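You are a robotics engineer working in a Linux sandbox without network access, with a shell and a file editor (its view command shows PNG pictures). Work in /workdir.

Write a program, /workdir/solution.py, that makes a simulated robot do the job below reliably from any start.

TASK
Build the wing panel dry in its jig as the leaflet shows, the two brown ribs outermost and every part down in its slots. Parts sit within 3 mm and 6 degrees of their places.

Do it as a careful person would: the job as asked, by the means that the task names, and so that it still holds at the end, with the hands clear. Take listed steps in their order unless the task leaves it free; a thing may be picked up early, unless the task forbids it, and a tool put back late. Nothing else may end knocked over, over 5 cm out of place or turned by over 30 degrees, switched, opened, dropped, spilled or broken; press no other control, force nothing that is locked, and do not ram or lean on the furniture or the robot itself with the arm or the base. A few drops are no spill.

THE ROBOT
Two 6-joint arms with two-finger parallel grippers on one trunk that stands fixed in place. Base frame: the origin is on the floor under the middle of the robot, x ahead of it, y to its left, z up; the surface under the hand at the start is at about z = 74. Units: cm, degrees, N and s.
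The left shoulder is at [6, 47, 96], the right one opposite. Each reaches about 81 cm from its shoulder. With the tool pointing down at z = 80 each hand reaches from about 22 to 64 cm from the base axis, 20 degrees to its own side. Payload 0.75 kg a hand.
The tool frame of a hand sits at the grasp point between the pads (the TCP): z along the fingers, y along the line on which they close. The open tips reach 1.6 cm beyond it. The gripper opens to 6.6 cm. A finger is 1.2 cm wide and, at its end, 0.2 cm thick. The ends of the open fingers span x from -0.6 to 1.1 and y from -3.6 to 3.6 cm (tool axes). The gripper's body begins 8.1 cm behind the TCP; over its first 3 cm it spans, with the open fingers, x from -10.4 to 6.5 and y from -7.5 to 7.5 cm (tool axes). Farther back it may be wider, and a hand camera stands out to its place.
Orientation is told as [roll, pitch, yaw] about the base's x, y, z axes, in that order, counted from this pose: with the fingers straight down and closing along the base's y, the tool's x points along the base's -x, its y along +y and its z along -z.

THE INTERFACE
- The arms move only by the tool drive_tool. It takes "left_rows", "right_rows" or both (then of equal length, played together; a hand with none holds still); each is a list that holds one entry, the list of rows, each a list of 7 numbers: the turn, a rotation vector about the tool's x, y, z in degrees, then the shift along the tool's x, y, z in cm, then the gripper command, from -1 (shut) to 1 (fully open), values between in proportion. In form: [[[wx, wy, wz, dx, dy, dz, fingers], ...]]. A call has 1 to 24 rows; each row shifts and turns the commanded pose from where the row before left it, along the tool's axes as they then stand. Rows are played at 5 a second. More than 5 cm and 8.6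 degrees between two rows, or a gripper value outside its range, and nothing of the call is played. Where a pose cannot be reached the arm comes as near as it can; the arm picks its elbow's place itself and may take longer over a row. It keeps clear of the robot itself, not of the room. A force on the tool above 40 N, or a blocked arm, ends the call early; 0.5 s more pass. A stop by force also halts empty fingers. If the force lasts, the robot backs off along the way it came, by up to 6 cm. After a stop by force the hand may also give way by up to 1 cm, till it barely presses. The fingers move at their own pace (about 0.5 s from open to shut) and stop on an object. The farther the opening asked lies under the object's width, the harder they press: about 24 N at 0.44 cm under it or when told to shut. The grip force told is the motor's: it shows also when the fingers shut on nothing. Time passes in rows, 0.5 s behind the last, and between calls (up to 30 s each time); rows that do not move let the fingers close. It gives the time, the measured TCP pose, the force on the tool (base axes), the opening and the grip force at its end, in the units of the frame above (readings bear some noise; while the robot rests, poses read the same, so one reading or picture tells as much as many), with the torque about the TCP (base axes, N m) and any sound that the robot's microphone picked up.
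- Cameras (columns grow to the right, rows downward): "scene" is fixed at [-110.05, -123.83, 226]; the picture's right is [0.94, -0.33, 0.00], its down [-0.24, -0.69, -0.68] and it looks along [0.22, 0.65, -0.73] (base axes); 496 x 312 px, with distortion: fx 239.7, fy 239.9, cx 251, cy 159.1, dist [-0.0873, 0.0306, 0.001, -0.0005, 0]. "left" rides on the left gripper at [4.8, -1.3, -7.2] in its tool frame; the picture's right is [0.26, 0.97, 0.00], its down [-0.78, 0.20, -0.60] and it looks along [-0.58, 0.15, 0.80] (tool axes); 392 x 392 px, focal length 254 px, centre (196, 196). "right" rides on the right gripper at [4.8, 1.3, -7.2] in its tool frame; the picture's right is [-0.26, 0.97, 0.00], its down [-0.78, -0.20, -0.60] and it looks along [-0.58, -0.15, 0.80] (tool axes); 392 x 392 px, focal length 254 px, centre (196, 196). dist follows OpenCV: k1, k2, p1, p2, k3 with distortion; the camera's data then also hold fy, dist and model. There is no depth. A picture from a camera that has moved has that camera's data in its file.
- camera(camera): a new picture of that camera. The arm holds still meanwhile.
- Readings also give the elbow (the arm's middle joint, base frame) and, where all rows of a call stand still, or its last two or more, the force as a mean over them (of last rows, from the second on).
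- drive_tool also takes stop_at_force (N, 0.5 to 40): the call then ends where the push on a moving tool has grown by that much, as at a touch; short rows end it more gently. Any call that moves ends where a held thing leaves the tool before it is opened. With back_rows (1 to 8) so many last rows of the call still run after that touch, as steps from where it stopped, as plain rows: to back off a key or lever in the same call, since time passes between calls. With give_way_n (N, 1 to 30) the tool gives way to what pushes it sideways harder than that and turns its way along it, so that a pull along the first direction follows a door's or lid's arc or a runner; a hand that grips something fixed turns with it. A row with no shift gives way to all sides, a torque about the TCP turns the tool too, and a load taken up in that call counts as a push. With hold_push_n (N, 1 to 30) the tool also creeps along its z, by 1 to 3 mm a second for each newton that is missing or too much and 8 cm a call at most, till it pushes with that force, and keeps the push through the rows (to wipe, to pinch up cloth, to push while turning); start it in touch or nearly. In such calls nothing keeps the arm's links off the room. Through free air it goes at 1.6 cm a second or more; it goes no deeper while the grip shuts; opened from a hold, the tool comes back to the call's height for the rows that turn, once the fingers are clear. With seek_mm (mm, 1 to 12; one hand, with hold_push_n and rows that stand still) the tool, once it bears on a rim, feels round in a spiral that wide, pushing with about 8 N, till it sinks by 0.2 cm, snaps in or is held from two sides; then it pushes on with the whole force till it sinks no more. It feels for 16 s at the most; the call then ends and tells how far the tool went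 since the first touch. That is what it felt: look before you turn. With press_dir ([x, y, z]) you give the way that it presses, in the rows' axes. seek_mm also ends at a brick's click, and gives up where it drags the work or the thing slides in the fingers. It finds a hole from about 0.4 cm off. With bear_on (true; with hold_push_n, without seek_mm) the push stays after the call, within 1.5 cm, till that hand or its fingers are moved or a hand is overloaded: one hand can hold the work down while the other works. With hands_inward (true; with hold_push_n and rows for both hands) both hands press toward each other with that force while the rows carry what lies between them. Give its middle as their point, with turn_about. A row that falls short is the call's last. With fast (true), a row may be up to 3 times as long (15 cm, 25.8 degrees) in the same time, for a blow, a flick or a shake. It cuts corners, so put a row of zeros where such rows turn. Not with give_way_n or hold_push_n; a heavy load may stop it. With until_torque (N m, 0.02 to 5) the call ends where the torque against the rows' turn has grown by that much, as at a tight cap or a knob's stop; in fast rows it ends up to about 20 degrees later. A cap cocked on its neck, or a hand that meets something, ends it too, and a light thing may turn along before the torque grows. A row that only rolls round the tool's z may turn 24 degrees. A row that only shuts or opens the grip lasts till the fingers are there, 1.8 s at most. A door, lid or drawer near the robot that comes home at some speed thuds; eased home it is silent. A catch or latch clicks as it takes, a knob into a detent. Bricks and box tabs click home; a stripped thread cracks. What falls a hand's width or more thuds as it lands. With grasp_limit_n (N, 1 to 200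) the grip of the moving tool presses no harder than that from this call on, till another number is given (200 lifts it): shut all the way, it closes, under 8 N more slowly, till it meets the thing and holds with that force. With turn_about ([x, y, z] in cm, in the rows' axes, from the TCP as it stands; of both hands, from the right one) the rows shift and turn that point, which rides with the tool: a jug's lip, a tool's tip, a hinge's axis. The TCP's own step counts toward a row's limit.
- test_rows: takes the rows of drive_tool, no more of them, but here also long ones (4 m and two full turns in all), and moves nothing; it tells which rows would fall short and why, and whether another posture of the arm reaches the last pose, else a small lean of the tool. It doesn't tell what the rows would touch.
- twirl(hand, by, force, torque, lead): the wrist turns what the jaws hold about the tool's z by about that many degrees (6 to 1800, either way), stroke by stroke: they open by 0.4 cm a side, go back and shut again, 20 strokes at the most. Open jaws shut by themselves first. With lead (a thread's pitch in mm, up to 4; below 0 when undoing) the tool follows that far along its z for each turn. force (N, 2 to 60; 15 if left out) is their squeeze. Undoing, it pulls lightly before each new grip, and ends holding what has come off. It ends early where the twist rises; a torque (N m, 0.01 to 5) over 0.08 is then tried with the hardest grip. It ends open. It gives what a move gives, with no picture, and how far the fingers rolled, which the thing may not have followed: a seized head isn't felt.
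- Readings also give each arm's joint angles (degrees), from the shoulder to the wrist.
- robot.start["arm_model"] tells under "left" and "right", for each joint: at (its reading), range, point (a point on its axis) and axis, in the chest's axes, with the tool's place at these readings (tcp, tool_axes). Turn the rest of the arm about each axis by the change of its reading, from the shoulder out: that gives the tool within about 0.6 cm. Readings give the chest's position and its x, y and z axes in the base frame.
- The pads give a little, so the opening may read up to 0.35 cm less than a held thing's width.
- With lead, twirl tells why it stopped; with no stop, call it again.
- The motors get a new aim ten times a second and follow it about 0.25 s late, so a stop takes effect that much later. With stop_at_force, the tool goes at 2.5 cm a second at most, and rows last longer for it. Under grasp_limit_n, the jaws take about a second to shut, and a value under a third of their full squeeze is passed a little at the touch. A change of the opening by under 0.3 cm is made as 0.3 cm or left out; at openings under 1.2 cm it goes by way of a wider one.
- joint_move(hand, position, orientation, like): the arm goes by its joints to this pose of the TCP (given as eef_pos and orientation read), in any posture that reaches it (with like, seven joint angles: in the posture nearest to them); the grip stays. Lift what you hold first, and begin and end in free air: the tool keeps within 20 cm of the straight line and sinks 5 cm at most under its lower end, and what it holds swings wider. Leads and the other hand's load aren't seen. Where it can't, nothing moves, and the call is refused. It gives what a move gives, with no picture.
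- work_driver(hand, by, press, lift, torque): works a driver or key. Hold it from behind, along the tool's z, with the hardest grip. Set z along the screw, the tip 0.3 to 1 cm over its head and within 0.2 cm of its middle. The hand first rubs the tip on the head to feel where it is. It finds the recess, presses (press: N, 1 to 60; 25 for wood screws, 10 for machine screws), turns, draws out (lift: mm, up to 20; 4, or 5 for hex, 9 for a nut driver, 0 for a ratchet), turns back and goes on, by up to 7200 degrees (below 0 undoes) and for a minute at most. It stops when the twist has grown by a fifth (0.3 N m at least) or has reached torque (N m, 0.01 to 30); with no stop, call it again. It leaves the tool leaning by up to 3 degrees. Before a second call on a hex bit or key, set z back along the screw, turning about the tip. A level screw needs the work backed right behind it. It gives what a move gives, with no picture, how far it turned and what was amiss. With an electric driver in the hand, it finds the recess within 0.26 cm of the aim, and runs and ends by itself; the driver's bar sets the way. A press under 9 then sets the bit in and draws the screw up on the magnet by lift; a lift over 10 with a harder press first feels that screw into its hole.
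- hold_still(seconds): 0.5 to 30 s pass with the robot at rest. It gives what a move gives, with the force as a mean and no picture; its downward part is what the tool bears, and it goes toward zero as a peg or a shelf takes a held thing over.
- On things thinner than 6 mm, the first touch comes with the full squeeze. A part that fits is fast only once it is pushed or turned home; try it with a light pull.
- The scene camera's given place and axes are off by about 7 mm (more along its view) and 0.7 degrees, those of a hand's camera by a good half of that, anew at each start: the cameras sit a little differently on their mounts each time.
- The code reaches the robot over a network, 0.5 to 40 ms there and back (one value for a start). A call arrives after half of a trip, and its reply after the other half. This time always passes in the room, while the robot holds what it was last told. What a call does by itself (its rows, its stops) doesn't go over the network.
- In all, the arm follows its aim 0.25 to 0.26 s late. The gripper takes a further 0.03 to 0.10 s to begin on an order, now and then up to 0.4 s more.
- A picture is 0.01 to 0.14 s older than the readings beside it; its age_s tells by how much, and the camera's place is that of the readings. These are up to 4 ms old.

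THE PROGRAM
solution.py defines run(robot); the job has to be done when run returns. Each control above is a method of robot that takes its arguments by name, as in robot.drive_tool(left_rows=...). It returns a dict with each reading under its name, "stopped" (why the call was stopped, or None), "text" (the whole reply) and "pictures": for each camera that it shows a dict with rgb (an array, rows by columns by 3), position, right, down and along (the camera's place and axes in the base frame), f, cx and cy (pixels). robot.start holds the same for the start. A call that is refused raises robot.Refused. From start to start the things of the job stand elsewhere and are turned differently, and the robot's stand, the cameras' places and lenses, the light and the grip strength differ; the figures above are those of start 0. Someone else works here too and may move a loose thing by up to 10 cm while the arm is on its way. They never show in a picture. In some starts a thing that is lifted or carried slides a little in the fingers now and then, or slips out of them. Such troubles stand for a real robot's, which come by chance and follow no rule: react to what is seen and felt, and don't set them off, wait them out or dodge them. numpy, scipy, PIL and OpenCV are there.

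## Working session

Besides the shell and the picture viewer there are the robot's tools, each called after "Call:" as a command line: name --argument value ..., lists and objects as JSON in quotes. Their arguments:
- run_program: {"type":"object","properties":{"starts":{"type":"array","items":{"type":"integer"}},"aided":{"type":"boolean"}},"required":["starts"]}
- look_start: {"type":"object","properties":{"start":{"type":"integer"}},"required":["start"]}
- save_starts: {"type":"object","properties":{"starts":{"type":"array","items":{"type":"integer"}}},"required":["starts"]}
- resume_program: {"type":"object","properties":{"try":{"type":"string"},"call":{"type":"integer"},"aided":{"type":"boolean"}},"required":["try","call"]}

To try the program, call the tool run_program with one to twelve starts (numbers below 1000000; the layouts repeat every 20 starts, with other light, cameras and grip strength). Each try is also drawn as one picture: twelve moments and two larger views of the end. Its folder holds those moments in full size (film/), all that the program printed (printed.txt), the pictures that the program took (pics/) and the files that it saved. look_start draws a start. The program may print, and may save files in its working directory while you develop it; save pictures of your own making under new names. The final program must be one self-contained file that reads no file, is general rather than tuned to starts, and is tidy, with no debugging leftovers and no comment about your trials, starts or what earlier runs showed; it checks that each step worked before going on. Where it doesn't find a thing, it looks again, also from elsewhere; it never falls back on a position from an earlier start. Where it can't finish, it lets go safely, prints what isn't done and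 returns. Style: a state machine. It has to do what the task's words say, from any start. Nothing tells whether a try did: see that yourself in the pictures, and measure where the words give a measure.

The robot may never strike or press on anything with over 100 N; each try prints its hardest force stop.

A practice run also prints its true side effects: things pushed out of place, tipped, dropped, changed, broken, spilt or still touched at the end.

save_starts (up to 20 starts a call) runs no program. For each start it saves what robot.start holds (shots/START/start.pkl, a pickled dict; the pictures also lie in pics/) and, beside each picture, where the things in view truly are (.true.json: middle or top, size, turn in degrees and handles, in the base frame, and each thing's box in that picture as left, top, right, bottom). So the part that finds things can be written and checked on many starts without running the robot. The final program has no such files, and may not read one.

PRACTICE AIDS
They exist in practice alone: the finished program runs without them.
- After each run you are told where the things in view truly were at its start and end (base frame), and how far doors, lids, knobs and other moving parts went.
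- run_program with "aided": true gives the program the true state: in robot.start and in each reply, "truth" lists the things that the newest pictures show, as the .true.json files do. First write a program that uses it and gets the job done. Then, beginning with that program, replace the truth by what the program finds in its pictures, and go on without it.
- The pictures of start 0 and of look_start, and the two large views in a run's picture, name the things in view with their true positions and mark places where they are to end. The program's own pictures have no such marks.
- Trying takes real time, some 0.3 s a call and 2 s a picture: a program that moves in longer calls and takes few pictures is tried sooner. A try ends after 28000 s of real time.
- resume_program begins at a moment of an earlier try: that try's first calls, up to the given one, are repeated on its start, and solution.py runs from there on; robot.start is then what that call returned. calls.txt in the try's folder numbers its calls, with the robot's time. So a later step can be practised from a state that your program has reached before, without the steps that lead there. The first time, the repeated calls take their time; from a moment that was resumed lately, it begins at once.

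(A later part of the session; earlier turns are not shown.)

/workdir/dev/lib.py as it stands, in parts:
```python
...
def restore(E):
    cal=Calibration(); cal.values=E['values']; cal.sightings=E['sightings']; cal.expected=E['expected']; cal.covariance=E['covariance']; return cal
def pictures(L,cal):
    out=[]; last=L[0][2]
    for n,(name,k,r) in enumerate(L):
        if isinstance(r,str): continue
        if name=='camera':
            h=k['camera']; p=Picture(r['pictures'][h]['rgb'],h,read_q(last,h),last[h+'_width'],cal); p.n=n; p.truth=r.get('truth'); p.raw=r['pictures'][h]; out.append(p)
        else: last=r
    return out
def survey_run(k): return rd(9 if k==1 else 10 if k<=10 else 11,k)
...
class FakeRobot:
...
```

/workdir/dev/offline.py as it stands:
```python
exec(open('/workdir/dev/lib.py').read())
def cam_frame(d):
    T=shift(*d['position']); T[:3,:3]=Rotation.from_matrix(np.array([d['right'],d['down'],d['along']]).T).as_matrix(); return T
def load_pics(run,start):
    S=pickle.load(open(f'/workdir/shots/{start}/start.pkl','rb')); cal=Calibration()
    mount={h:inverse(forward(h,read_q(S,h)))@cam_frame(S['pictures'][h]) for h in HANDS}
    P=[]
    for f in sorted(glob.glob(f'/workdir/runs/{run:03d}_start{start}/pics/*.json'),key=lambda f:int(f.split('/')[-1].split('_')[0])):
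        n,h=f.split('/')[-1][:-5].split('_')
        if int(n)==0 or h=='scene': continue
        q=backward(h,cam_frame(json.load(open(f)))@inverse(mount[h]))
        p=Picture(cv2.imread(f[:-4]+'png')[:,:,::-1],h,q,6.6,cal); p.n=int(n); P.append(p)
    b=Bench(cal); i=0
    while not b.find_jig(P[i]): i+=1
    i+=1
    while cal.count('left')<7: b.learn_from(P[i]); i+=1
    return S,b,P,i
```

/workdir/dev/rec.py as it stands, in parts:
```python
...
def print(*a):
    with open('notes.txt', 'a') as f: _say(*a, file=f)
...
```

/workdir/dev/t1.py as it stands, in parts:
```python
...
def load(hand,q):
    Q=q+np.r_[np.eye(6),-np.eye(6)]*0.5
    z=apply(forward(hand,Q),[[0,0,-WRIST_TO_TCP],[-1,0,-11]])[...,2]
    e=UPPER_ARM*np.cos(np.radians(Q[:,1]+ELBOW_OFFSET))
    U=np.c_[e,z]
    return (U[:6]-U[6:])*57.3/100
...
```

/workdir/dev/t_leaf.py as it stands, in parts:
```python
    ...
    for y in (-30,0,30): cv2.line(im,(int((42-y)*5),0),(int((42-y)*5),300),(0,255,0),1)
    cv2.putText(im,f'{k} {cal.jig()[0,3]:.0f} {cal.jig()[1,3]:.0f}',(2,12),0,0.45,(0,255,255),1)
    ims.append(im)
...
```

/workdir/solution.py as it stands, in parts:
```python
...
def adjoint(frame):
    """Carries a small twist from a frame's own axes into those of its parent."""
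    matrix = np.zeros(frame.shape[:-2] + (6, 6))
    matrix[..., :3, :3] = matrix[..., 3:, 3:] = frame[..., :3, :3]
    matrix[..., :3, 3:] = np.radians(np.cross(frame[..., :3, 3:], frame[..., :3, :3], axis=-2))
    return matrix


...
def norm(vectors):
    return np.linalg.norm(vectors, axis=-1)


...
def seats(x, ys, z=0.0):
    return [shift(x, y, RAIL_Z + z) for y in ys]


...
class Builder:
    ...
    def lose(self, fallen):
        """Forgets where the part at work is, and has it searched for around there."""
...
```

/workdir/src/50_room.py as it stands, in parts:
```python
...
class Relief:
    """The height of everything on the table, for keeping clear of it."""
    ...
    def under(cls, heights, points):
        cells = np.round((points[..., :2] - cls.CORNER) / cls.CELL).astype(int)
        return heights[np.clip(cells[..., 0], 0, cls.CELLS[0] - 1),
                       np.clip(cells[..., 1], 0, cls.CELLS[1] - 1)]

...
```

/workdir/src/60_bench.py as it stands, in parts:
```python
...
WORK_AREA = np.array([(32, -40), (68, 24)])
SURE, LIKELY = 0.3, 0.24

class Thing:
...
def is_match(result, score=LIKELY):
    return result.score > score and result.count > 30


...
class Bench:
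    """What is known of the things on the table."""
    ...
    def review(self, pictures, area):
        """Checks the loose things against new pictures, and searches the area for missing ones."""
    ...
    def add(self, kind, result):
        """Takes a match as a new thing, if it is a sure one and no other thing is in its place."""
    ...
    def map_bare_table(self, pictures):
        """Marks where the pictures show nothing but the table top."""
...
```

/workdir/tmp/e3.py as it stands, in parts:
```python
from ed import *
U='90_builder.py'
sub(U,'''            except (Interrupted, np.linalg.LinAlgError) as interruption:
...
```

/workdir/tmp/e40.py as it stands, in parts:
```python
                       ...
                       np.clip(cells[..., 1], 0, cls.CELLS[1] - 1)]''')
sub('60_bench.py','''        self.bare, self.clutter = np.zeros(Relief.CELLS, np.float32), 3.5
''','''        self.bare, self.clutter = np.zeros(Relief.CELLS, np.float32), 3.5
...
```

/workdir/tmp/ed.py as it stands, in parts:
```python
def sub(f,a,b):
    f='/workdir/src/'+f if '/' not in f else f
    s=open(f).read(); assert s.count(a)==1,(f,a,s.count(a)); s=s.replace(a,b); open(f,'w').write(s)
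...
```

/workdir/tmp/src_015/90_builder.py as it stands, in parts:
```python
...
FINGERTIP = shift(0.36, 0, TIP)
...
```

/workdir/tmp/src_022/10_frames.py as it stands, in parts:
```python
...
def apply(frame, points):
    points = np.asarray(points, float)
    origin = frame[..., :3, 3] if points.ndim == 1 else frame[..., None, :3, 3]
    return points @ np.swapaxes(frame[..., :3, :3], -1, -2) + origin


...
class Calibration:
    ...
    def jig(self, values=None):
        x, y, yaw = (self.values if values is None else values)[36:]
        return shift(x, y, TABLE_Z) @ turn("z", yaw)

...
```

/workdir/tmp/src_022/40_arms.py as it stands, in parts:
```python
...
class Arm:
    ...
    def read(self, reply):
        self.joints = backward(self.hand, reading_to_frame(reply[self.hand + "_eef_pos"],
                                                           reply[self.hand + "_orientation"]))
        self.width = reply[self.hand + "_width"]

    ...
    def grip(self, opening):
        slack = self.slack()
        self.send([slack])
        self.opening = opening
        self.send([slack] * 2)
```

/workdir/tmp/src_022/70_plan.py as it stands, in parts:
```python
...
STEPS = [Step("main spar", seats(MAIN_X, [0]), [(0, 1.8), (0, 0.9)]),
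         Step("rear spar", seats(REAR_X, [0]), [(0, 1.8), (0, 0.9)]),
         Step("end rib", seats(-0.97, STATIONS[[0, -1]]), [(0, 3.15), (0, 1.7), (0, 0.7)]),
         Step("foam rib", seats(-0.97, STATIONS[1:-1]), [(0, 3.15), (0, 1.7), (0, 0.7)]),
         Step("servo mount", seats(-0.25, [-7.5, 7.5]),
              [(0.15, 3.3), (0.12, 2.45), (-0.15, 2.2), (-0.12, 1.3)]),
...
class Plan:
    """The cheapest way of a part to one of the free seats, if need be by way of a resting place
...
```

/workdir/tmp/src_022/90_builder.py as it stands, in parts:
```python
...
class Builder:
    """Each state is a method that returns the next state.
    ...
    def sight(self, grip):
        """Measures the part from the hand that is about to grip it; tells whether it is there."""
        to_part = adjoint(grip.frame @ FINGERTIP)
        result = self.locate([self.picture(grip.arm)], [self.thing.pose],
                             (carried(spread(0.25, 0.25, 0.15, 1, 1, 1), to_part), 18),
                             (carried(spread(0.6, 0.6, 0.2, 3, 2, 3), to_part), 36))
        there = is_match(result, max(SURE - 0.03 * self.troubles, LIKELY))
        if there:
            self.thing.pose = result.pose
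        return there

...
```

View /workdir/tmp/a.png

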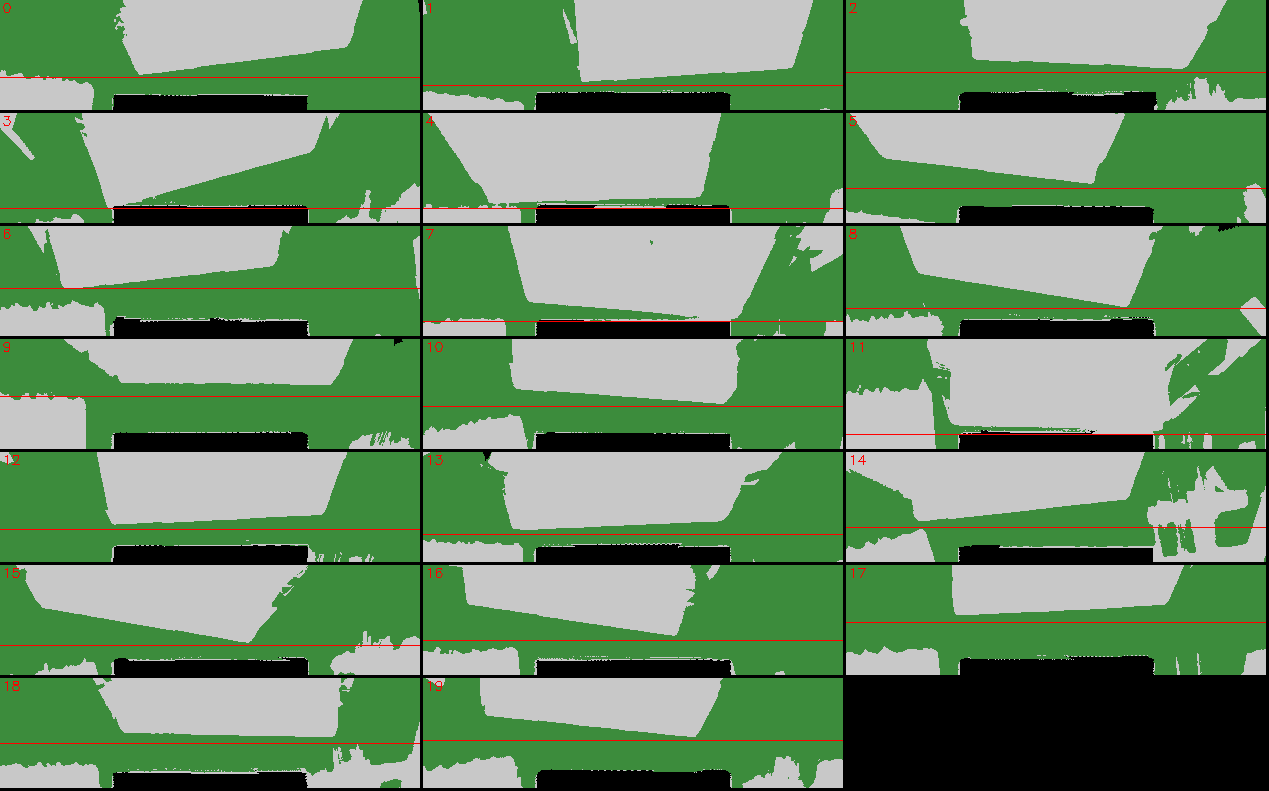

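```bash
cd /workdir && cat > tmp/t3.py <<'E'
exec(open('/workdir/dev/offline.py').read())
S,b,P=pickle.load(open('/workdir/tmp/c126.pkl','rb')); b.leaflet_x=11.
print([p.n for p in P if p.n>740])
b.fallen.add('trailing edge')
Q=[p for p in P if 799<=p.n<=803]
area=np.clip(np.array([58.8,-18.5])+[[-13],[13]],*b.area())
b.review(Q,area); t=b.things[-1]
print(t.kind,t.middle,b.leaflet_x)
B=Builder(FakeRobot(S))
for a in B.arms.values(): a.calibration=b.calibration
pl=Plan(t,STEPS[-1].seats,list(B.arms.values()),b,0); print(pl.cost,pl.grip.arm.hand,pl.play)
E
python3 tmp/t3.py; cat dev/t_sight.py; cat dev/t_replay.py; grep -n "" runs/022_start126/calls.txt | sed -n 735,776p
```

```text
[741, 745, 747, 751, 760, 763, 774, 775, 779, 781, 783, 799, 801, 803, 805, 807, 809, 813, 815, 817, 819, 821, 823, 827, 829, 832, 834, 836, 838, 840, 842, 845, 847, 849, 851, 853, 855, 857, 860, 862, 864, 867, 869, 872]
trailing edge [ 61.26 -18.1   77.13] 17.5
4.936946630161259 right 1.1
exec(open('/workdir/dev/lib.py').read())
import functools
rd=functools.lru_cache(1)(rd)
rng=np.random.default_rng(0)
for start in map(int,sys.argv[1:]):
    run=20 if start<112 else 21
    S=pickle.load(open(f'/workdir/runs/{run:03d}_start{start}/snaps.pkl','rb'))
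    for j,s in enumerate(S):
        if s['state']!='approach' or S[j+1]['state']!='pick': continue
        b,P,th,s=moment(run,start,'approach',s['n']); p=P[-1]; p.opening=6.6
        before=s['things'][s['index']][1]; true=th.pose
        tool=b.calibration.tool(p.hand,p.joints); tip=apply(inverse(true)@tool,FINGERTIP[:3,3]); tip[2]=1
        B=object.__new__(Builder); B.bench=b; B.thing=th
        fr=inverse(true)@tool; fr[:3,3]=tip; to=adjoint(fr)
        def go(pose):
            th.pose=pose
            r=B.locate([p],[pose],(carried(spread(0.25,0.25,0.15,1,1,1),to),18),(carried(spread(0.6,0.6,0.2,3,2,3),to),36))
            return (round(float(r.score),2),r.count,round(float(norm(apply(r.pose,tip)-apply(pose,tip))),2) if r.count else 9)
        a=rng.uniform(0,6.28); d=rng.uniform(2,5)
        print('ROW',start,repr(th.kind),go(before),go(shift(d*np.cos(a),d*np.sin(a))@true@turn('z',rng.uniform(-20,20))),sep=';')
import sys,pickle,glob,time,numpy as np
src=open('/workdir/solution.py').read().replace('[0], WORK_AREA, 16, 36','[0], ((38, -40), (68, 30)), 16, 36')
for start in sys.argv[1:]:
    g={'__name__':'sol'}; exec(compile(src,'sol','exec'),g)
    f=open(glob.glob(f'/workdir/runs/021_start{start}')[0]+'/log.pkl','rb')
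    class Out(BaseException): pass
    class R:
        class Refused(Exception): pass
        start=pickle.load(f)[2]; n=0; worst=0
        def __getattr__(s,name):
            def call(**k):
                nm,kk,r=pickle.load(f); R.n+=1
                if nm!=name or set(k)!=set(kk): raise Out(f'call {R.n}: {name} vs {nm}')
                for key in k:
                    if isinstance(k[key],str):
                        if k[key]!=kk[key]: raise Out(f'{R.n} {key}')
                    else:
                        a,b=np.array(k[key]),np.array(kk[key])
                        if a.shape!=b.shape or np.abs(a-b).max()>0.05: raise Out(f'call {R.n} {key} differs')
                        R.worst=max(R.worst,np.abs(a-b).max())
                if isinstance(r,str): raise R.Refused(r)
                return r
            return call
    t=time.time()
    try: g['run'](R())
    except Out as e: print('OUT',e)
    print(start,'calls',R.n,'worst',R.worst,round(time.time()-t))
735:735 1410.5 s drive_tool
736:736 1413.1 s drive_tool
737:737 1413.8 s drive_tool
738:738 1414.9 s drive_tool
739:739 1416.7 s drive_tool
740:740 1417.5 s joint_move
741:741 1420.4 s drive_tool
742:742 1420.5 s camera
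743:743 1422.5 s drive_tool
744:744 1422.6 s camera
745:745 1425.9 s drive_tool
746:746 1425.9 s camera
747:747 1458.6 s drive_tool
748:748 1458.7 s camera
749:749 1461.6 s drive_tool
750:750 1461.6 s camera
751:751 1463.9 s drive_tool
752:752 1463.9 s camera
753:753 1499.2 s drive_tool
754:754 1502.1 s drive_tool
755:755 1502.1 s camera
756:756 1506.7 s drive_tool
757:757 1506.7 s camera
758:758 1509.2 s drive_tool
759:759 1509.2 s camera
760:760 1543.8 s drive_tool
761:761 1543.8 s camera
762:762 1546.6 s drive_tool
763:763 1546.6 s camera
764:764 1549.3 s drive_tool
765:765 1549.4 s camera
766:766 1584.7 s drive_tool
767:767 1586.4 s drive_tool
768:768 1586.5 s camera
769:769 1588.8 s drive_tool
770:770 1588.8 s camera
771:771 1594.3 s drive_tool
772:772 1597.0 s drive_tool
773:773 1597.0 s camera
774:774 1629.0 s drive_tool
775:775 1629.0 s camera
776:776 1631.3 s drive_tool
```

```bash
cd /workdir/tmp && cat > e41.py <<'E'
from ed import *
sub('60_bench.py','SURE, LIKELY = 0.3, 0.24','SURE, LIKELY, FAINT = 0.3, 0.24, 0.16')
sub('90_builder.py','''        """Measures the part from the hand that is about to grip it; tells whether it is there."""
        to_part = adjoint(grip.frame @ FINGERTIP)
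''','''        """Measures the part from the hand that is about to grip it; tells whether it is there.
        At a second try a faint match will do, if it is right where the part was found."""
        spot = grip.frame @ FINGERTIP
        to_part = adjoint(spot)
''')
sub('90_builder.py','''        there = is_match(result, max(SURE - 0.03 * self.troubles, LIKELY))
''','''        there = is_match(result, max(SURE - 0.03 * self.troubles, LIKELY))
        if self.troubles and not there and is_match(result, FAINT):
            there = norm((result.pose - self.thing.pose) @ spot[:, 3]) < 0.35
''')
E
python3 e41.py && cd .. && ./mk final && awk 'length>104' solution.py; (timeout 560 python3 dev/t_replay.py 115 & timeout 560 python3 dev/t_replay.py 120; wait)
```

```text
2465 solution.py
OUT call 318 right_rows differs
115 calls 318 worst 0.05 128
OUT call 513 left_rows differs
120 calls 513 worst 0.020000000000000018 147
```

```bash
cd /workdir && grep -E "^\[(30[0-9]|31[0-9]|32[0-9])\]|TROUBLE" runs/021_start115/notes.txt | cut -c1-200; echo; grep -E "^\[(49[0-9]|50[0-9]|51[0-9])\]|TROUBLE" runs/021_start120/notes.txt | cut -c1-200; sed 's#/workdir/solution.py#/workdir/tmp/final_022.py#' dev/t_replay.py > tmp/t_replay_old.py; (timeout 560 python3 tmp/t_replay_old.py 115 & timeout 560 python3 tmp/t_replay_old.py 120; wait)
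```

```text
[302] release
[305] inspect
[308] approach foam rib right cost 0.3 lean 12 at [1.35 0.   1.08] [28.95  1.9  75.77] up [-0.01  0.09  1.  ] heading 89
[313] pick
[321] carry
[324] aim
[328] insert
   TROUBLE 1 the servo mount is not where it was

[491] release
[494] inspect
[497] approach servo mount right cost 1.0 lean 24 at [-1.    0.    1.26] [38.04  2.05 76.1 ] up [0.   0.01 1.  ] heading 75
[502] pick
[510] carry
[511] aim
[515] insert
   TROUBLE 1 the carbon tube is not down in its slots
The wing panel is built.
115 calls 734 worst 0 215
The wing panel is built.
120 calls 797 worst 0 226
```

```bash
cd /workdir && cat > tmp/t4.py <<'E'
exec(open('/workdir/dev/lib.py').read())
ims=[]
for k in range(20):
    L,E=survey_run(k); cal=restore(E); P=pictures(L,cal)
    b=Bench(cal); b.things=[Thing(kind,pose) for kind,pose in E['things']]
    b.map_bare_table(P[-10:])
    X,Y=np.meshgrid(np.arange(-15,-45,-0.25),np.arange(50,-54,-0.25),indexing='ij')
    v=Relief.under(b.bare,apply(cal.jig(),np.stack([X,Y,0*X],-1)))
    im=np.zeros(v.shape+(3,),np.uint8); im[v>0]=(60,140,60); im[v<0]=(200,200,200)
    im[44]=(0,0,255)
    cv2.putText(im,f'{k} {cal.jig()[0,3]:.0f}',(2,12),0,0.45,(0,0,255),1); ims.append(np.pad(im,((0,3),(0,3),(0,0))))
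ims.append(0*ims[0])
cv2.imwrite('/workdir/tmp/a.png',np.vstack([np.hstack(ims[i:i+3]) for i in range(0,21,3)]))
E
python3 tmp/t4.py
```

```text
(no output)
```

View /workdir/tmp/a.png

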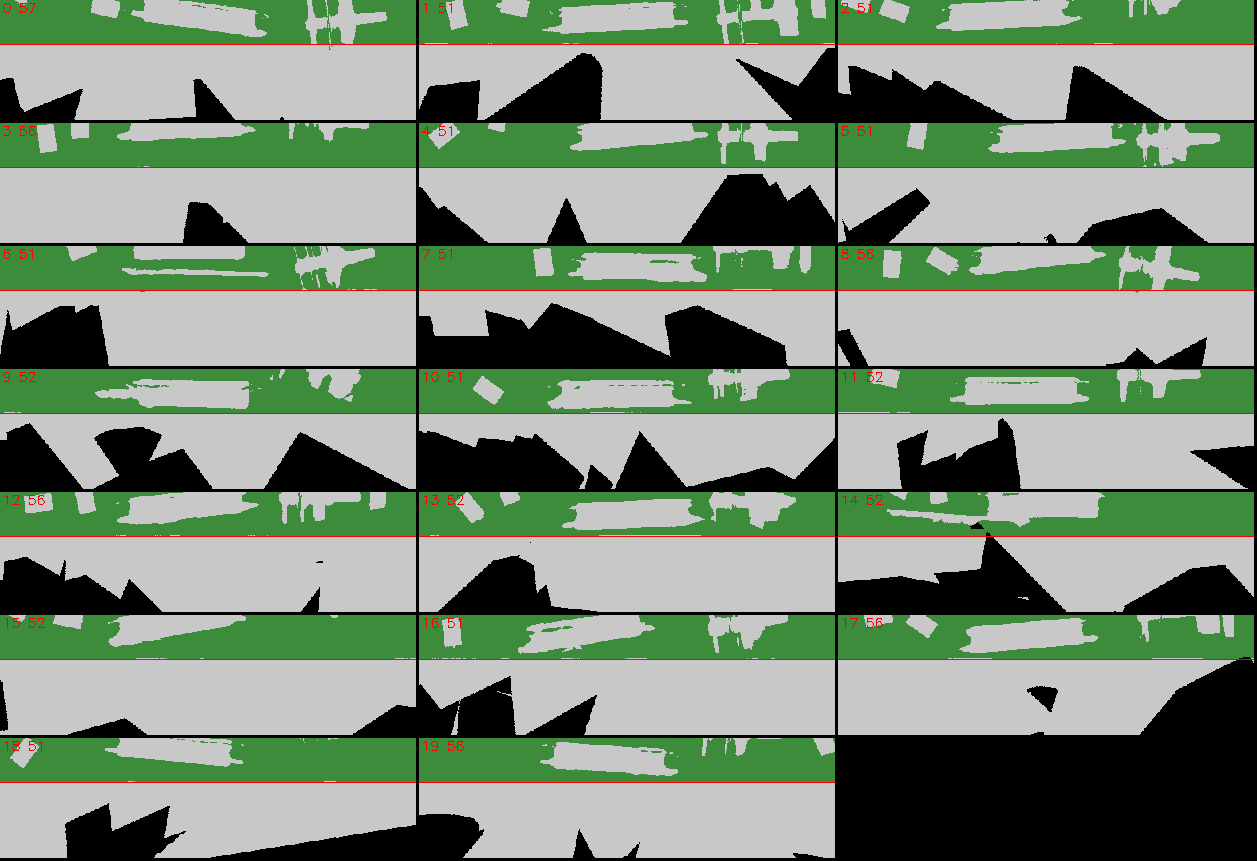

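```bash
cd /workdir && cat > tmp/t5.py <<'E'
exec(open('/workdir/dev/offline.py').read())
S,b,P=pickle.load(open('/workdir/tmp/c126.pkl','rb'))
c=b.calibration
pickle.dump(dict(values=c.values,sightings=c.sightings,expected=c.expected,covariance=c.covariance,bare=b.bare,things=[(t.kind,t.pose,t.seat) for t in b.things]),open('/workdir/tmp/s126.pkl','wb'))
print([(t.kind) for t in b.things])
E
python3 tmp/t5.py; cat > tmp/x126.py <<'E'


def meddle(b, rec):
    E = _pickle.load(open('/workdir/tmp/s126.pkl', 'rb')); cal = b.calibration
    cal.values, cal.sightings, cal.expected, cal.covariance = E['values'], E['sightings'], E['expected'], E['covariance']
    b.bench.bare = E['bare']
    same = lambda seat: None if seat is None else [x for st in STEPS for x in st.seats if np.allclose(x, seat)][0]
    for kind, pose, seat in E['things']:
        t = Thing(kind, pose); t.examined = True; t.seat = same(seat); b.bench.things.append(t)
    plain = b.start
    def start():
        plain()
        b.thing = Thing('trailing edge', cal.jig() @ STEPS[-1].seats[0]); b.plan = True
        return b.lose(True)
    b.start = start
E
cp solution.py tmp/final_025.py; ./mk dev tmp/x126.py; sed -n 1,60p src/40_arms.py
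```

```text
['spar holder', 'rib holder', 'strip holder', 'main spar', 'rear spar', 'end rib', 'end rib', 'foam rib', 'foam rib', 'foam rib', 'foam rib', 'foam rib', 'servo mount', 'servo mount', 'carbon tube', 'stringer', 'leading edge']
2557 solution.py
# ---------------------------------------------------------------- arms

FULL_OPENING, TIP = 6.6, 1.6
ROWS_PER_CALL, ROW_LIMITS = 24, (4.8, 8.4)


class Interrupted(Exception):
    """A move did not run to its end."""


def frame_to_reading(tool):
    angles = Rotation.from_matrix((tool @ DOWN)[:3, :3]).as_euler("xyz", degrees=True)
    return tool[:3, 3].round(1).tolist(), angles.round(1).tolist()


def reading_to_frame(position, orientation):
    tool = shift(*position)
    tool[:3, :3] = Rotation.from_euler("xyz", orientation, degrees=True).as_matrix()
    return tool @ DOWN


def weight_torques(hand, joints):
    """What the arm's own weight asks of each joint, in units of its full stretch."""
    nearby = joints + 0.5 * np.r_[np.eye(6), -np.eye(6)]
    heights = apply(forward(hand, nearby), [[0, 0, -WRIST_TO_TCP], [-1, 0, -11]])[..., 2]
    energy = heights @ [1, 1.2] + 0.8 * UPPER_ARM * np.cos(np.radians(nearby[:, 1] + ELBOW_OFFSET))
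    return np.degrees(energy[:6] - energy[6:]) / 100


class Arm:
    """Moves one arm by its joints, and leads each joint by what its load and friction take."""

    SOFTNESS = np.array([0, 0.94, 0.92, 4.8, 2.0, 5.0])
    FRICTION = np.array([0.3, 0.12, 0.2, 0.15, 0.12, 0.3])
    LOAD_FRICTION = np.array([0, 0.48, 0.28, 0, 0, 0])
    STILL = np.array([0.03, 0.06, 0.06, 0.08, 0.08, 0.1])

    def __init__(self, robot, hand, calibration):
        self.robot, self.hand, self.calibration = robot, hand, calibration
        self.trim = np.zeros((2, 6))
        self.opening = FULL_OPENING
        self.read(robot.start)
        self.command, self.in_step = forward(hand, self.joints), False

    @property
    def tool(self):
        return self.calibration.tool(self.hand, self.joints)

    def solve(self, tools):
        return self.calibration.joints(self.hand, tools)

    def read(self, reply):
        self.joints = backward(self.hand, reading_to_frame(reply[self.hand + "_eef_pos"],
                                                           reply[self.hand + "_orientation"]))
        self.width = reply[self.hand + "_width"]

    def picture(self):
        rgb = self.robot.camera(camera=self.hand)["pictures"][self.hand]["rgb"]
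        return Picture(rgb, self.hand, self.joints, self.width, self.calibration)
```

Call:
resume_program --try "022_start126" --call 742 --aided false

```text
start 126: the program ran to its end; ended at 1600 s after 58 calls; force stops 0; side effects: none; picture: runs/026_start126/film.png
truly, at the start (base frame, cm): main spar middle [38.3, -15.7, 76.0], turned -90.0 degrees; rear spar middle [29.5, -17.7, 74.9], turned 89.0 degrees; end rib middle [57.3, 17.9, 76.1], turned -88.0 degrees; foam core rib middle [57.0, 24.9, 76.1], turned -88.0 degrees; foam core rib middle [57.2, 21.4, 76.1], turned -88.0 degrees; foam core rib middle [57.5, 14.4, 76.1], turned -88.0 degrees; foam core rib middle [57.6, 10.9, 76.1], turned -88.0 degrees; foam core rib middle [57.9, 3.9, 76.1], turned -88.0 degrees; end rib middle [57.7, 7.4, 76.1], turned -88.0 degrees; servo mount middle [35.8, 11.3, 75.5], turned -159.0 degrees; servo mount middle [42.5, 23.6, 75.5], turned -140.0 degrees; carbon tube middle [41.2, -42.3, 75.9], turned 11.0 degrees; spruce stringer middle [42.0, -46.2, 75.8], turned 11.0 degrees; leading edge strip middle [42.9, -50.8, 76.5], turned 11.0 degrees; trailing edge strip middle [63.5, -62.7, 74.6], turned -173.0 degrees; spar holder middle [36.3, -15.7, 74.8], turned -90.0 degrees
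truly, at the end (base frame, cm): main spar middle [47.2, -18.5, 77.6], turned -90.0 degrees; rear spar middle [54.7, -18.5, 77.1], turned -90.0 degrees; end rib middle [50.3, -3.5, 77.7], turned -90.0 degrees; foam core rib middle [50.3, -18.5, 77.7], turned -90.0 degrees; foam core rib middle [50.3, -28.5, 77.7], turned -90.0 degrees; foam core rib middle [50.3, -23.5, 77.7], turned -90.0 degrees; foam core rib middle [50.3, -13.5, 77.7], turned -90.0 degrees; foam core rib middle [50.3, -8.5, 77.7], turned -90.0 degrees; end rib middle [50.2, -33.5, 77.7], turned -90.0 degrees; servo mount middle [51.0, -11.0, 77.7], turned -90.0 degrees; servo mount middle [51.0, -26.0, 77.7], turned -90.0 degrees; carbon tube middle [45.2, -18.5, 78.4], turned -90.0 degrees; spruce stringer middle [52.8, -18.5, 78.2], turned -90.0 degrees; leading edge strip middle [42.6, -18.5, 77.3], turned -90.0 degrees; trailing edge strip middle [58.9, -18.4, 76.8], turned -90.0 degrees; strip holder middle [42.8, -50.3, 75.0], turned -79.0 degrees
seated 15 troubles 1 the trailing edge is not where it was calls 58 clock 1599.5 cpu 98
```

```bash
cd /workdir && cat runs/026_start126/notes.txt | cut -c1-220 | grep -v "^     "
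```

```text
   TROUBLE 1 the trailing edge is not where it was
[2] survey
   match_standing trailing edge 0.52 597 [ 59.45 -18.38  76.62] [0.21 0.01 0.98]
   match_fallen trailing edge 0.56 597 [ 59.38 -15.83  76.75] [0.22 0.01 0.98]
   missing {}
   found trailing edge [ 59.31 -17.92  76.95] up [0.2  0.01 0.98] heading 1
[8] examine
   match_standing trailing edge 0.57 1021 [ 59.48 -18.02  77.12] [ 0.2  -0.    0.98]
   match_fallen trailing edge 0.6 911 [ 59.44 -18.    77.12] [0.31 0.   0.95]
   examined trailing edge [ 59.48 -18.01  77.12] up [ 0.2  -0.    0.98] heading 1
[16] approach trailing edge right cost 0.9 lean 12 at [-0.   -1.3   0.08] [ 59.48 -18.01  77.12] up [ 0.2  -0.    0.98] heading 1
   located trailing edge 0.84 303 [ 0.01 -0.04 -0.02 -0.07  0.01 -0.01] max [0.02 0.04 0.04]
[18] pick
   width 3.65 grasp [ 0.06 -0.   -0.1  -0.    0.07 -0.  ]
[25] carry
[26] aim
   located trailing edge 0.46 375 [ 0.09  0.19 -0.13 -0.92 -0.12 -0.2 ] max [0.15 0.22 0.38]
   in hand [-0.17 -0.09 -0.15  0.16  0.92 -0.17] width 3.65
[30] insert
[37] release
[40] inspect
   located trailing edge 0.67 332 [ 0.06  0.08  0.03 -0.15  0.21 -0.04] max [0.07 0.09 0.08]
   SEAT [ 59.09 -17.81  76.15] OK
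[44] check
   located main spar 0.5 724 [ 0.03  0.03 -0.06 -0.2   0.08  0.06] max [0.06 0.04 0.12]
   located rear spar 0.57 814 [ 0.06  0.    0.06  0.05 -0.62  0.02] max [0.07 0.   0.08]
   located end rib 0.69 312 [ 0.03  0.07  0.09  0.04  0.01 -0.18] max [0.03 0.09 0.09]
   located end rib 0.42 377 [ 0.06  0.    0.02 -0.09  0.4  -0.15] max [0.08 0.03 0.07]
   located foam rib 0.47 487 [ 0.07  0.    0.05 -0.92 -0.23 -0.09] max [0.07 0.06 0.08]
   located foam rib 0.5 525 [ 0.06  0.01 -0.   -0.27 -0.03 -0.27] max [0.06 0.05 0.01]
   located foam rib 0.43 507 [ 0.05 -0.01 -0.03 -0.06 -0.31 -0.17] max [0.05 0.03 0.07]
   located foam rib 0.37 459 [ 0.04  0.02 -0.    0.28  0.16 -0.25] max [0.05 0.05 0.02]
   located foam rib 0.36 515 [ 0.05  0.    0.06  0.32  0.09 -0.2 ] max [0.06 0.03 0.07]
   located servo mount 0.36 284 [ 0.11  0.03  0.05  0.21 -0.44 -0.08] max [0.12 0.03 0.08]
   located servo mount 0.25 370 [ 0.07 -0.05  0.06 -1.25 -0.46 -0.1 ] max [0.07 0.05 0.13]
   located carbon tube 0.45 525 [ 0.04  0.06  0.01 -0.19 -0.06  0.05] max [0.05 0.06 0.06]
   located stringer 0.54 1142 [ 0.14  0.03  0.03 -0.03 -1.03 -0.1 ] max [0.17 0.03 0.04]
   located leading edge 0.58 478 [ 0.03  0.05  0.01 -0.28  0.03  0.1 ] max [0.05 0.06 0.08]
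   located trailing edge 0.66 674 [ 0.04  0.1   0.05 -0.09  0.28  0.01] max [0.05 0.11 0.08]
[56] finish
The wing panel is built.
```

View /workdir/runs/026_start126/film.png

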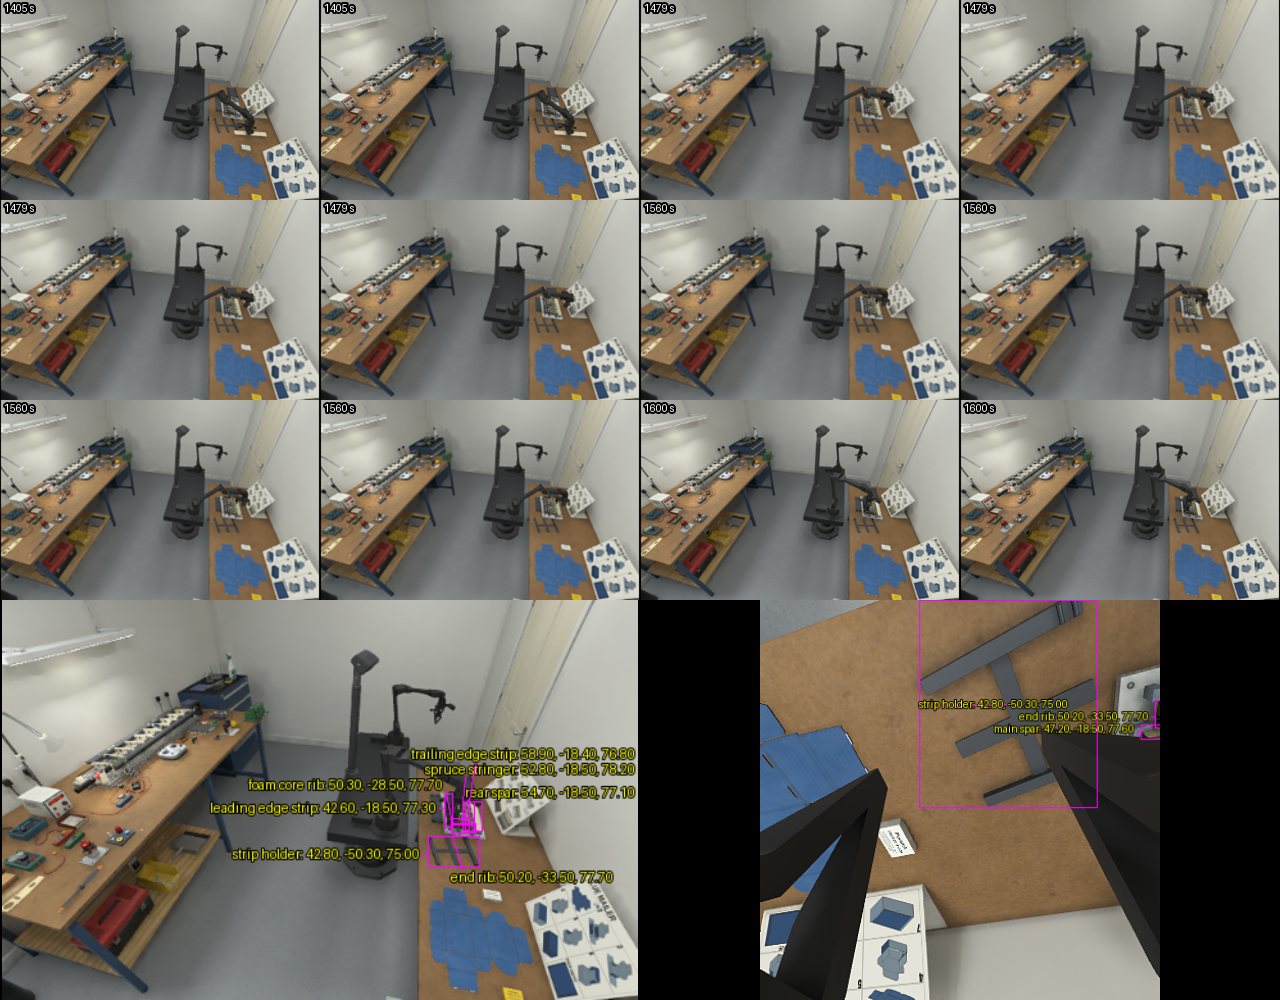

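```bash
cd /workdir && ./mk final && cmp solution.py tmp/final_025.py && rm -rf tmp/src_027 && cp -r src tmp/src_027 && cp solution.py tmp/final_027.py && grep -n "open(\|pickle\|/workdir" solution.py
```

```text
2465 solution.py
```

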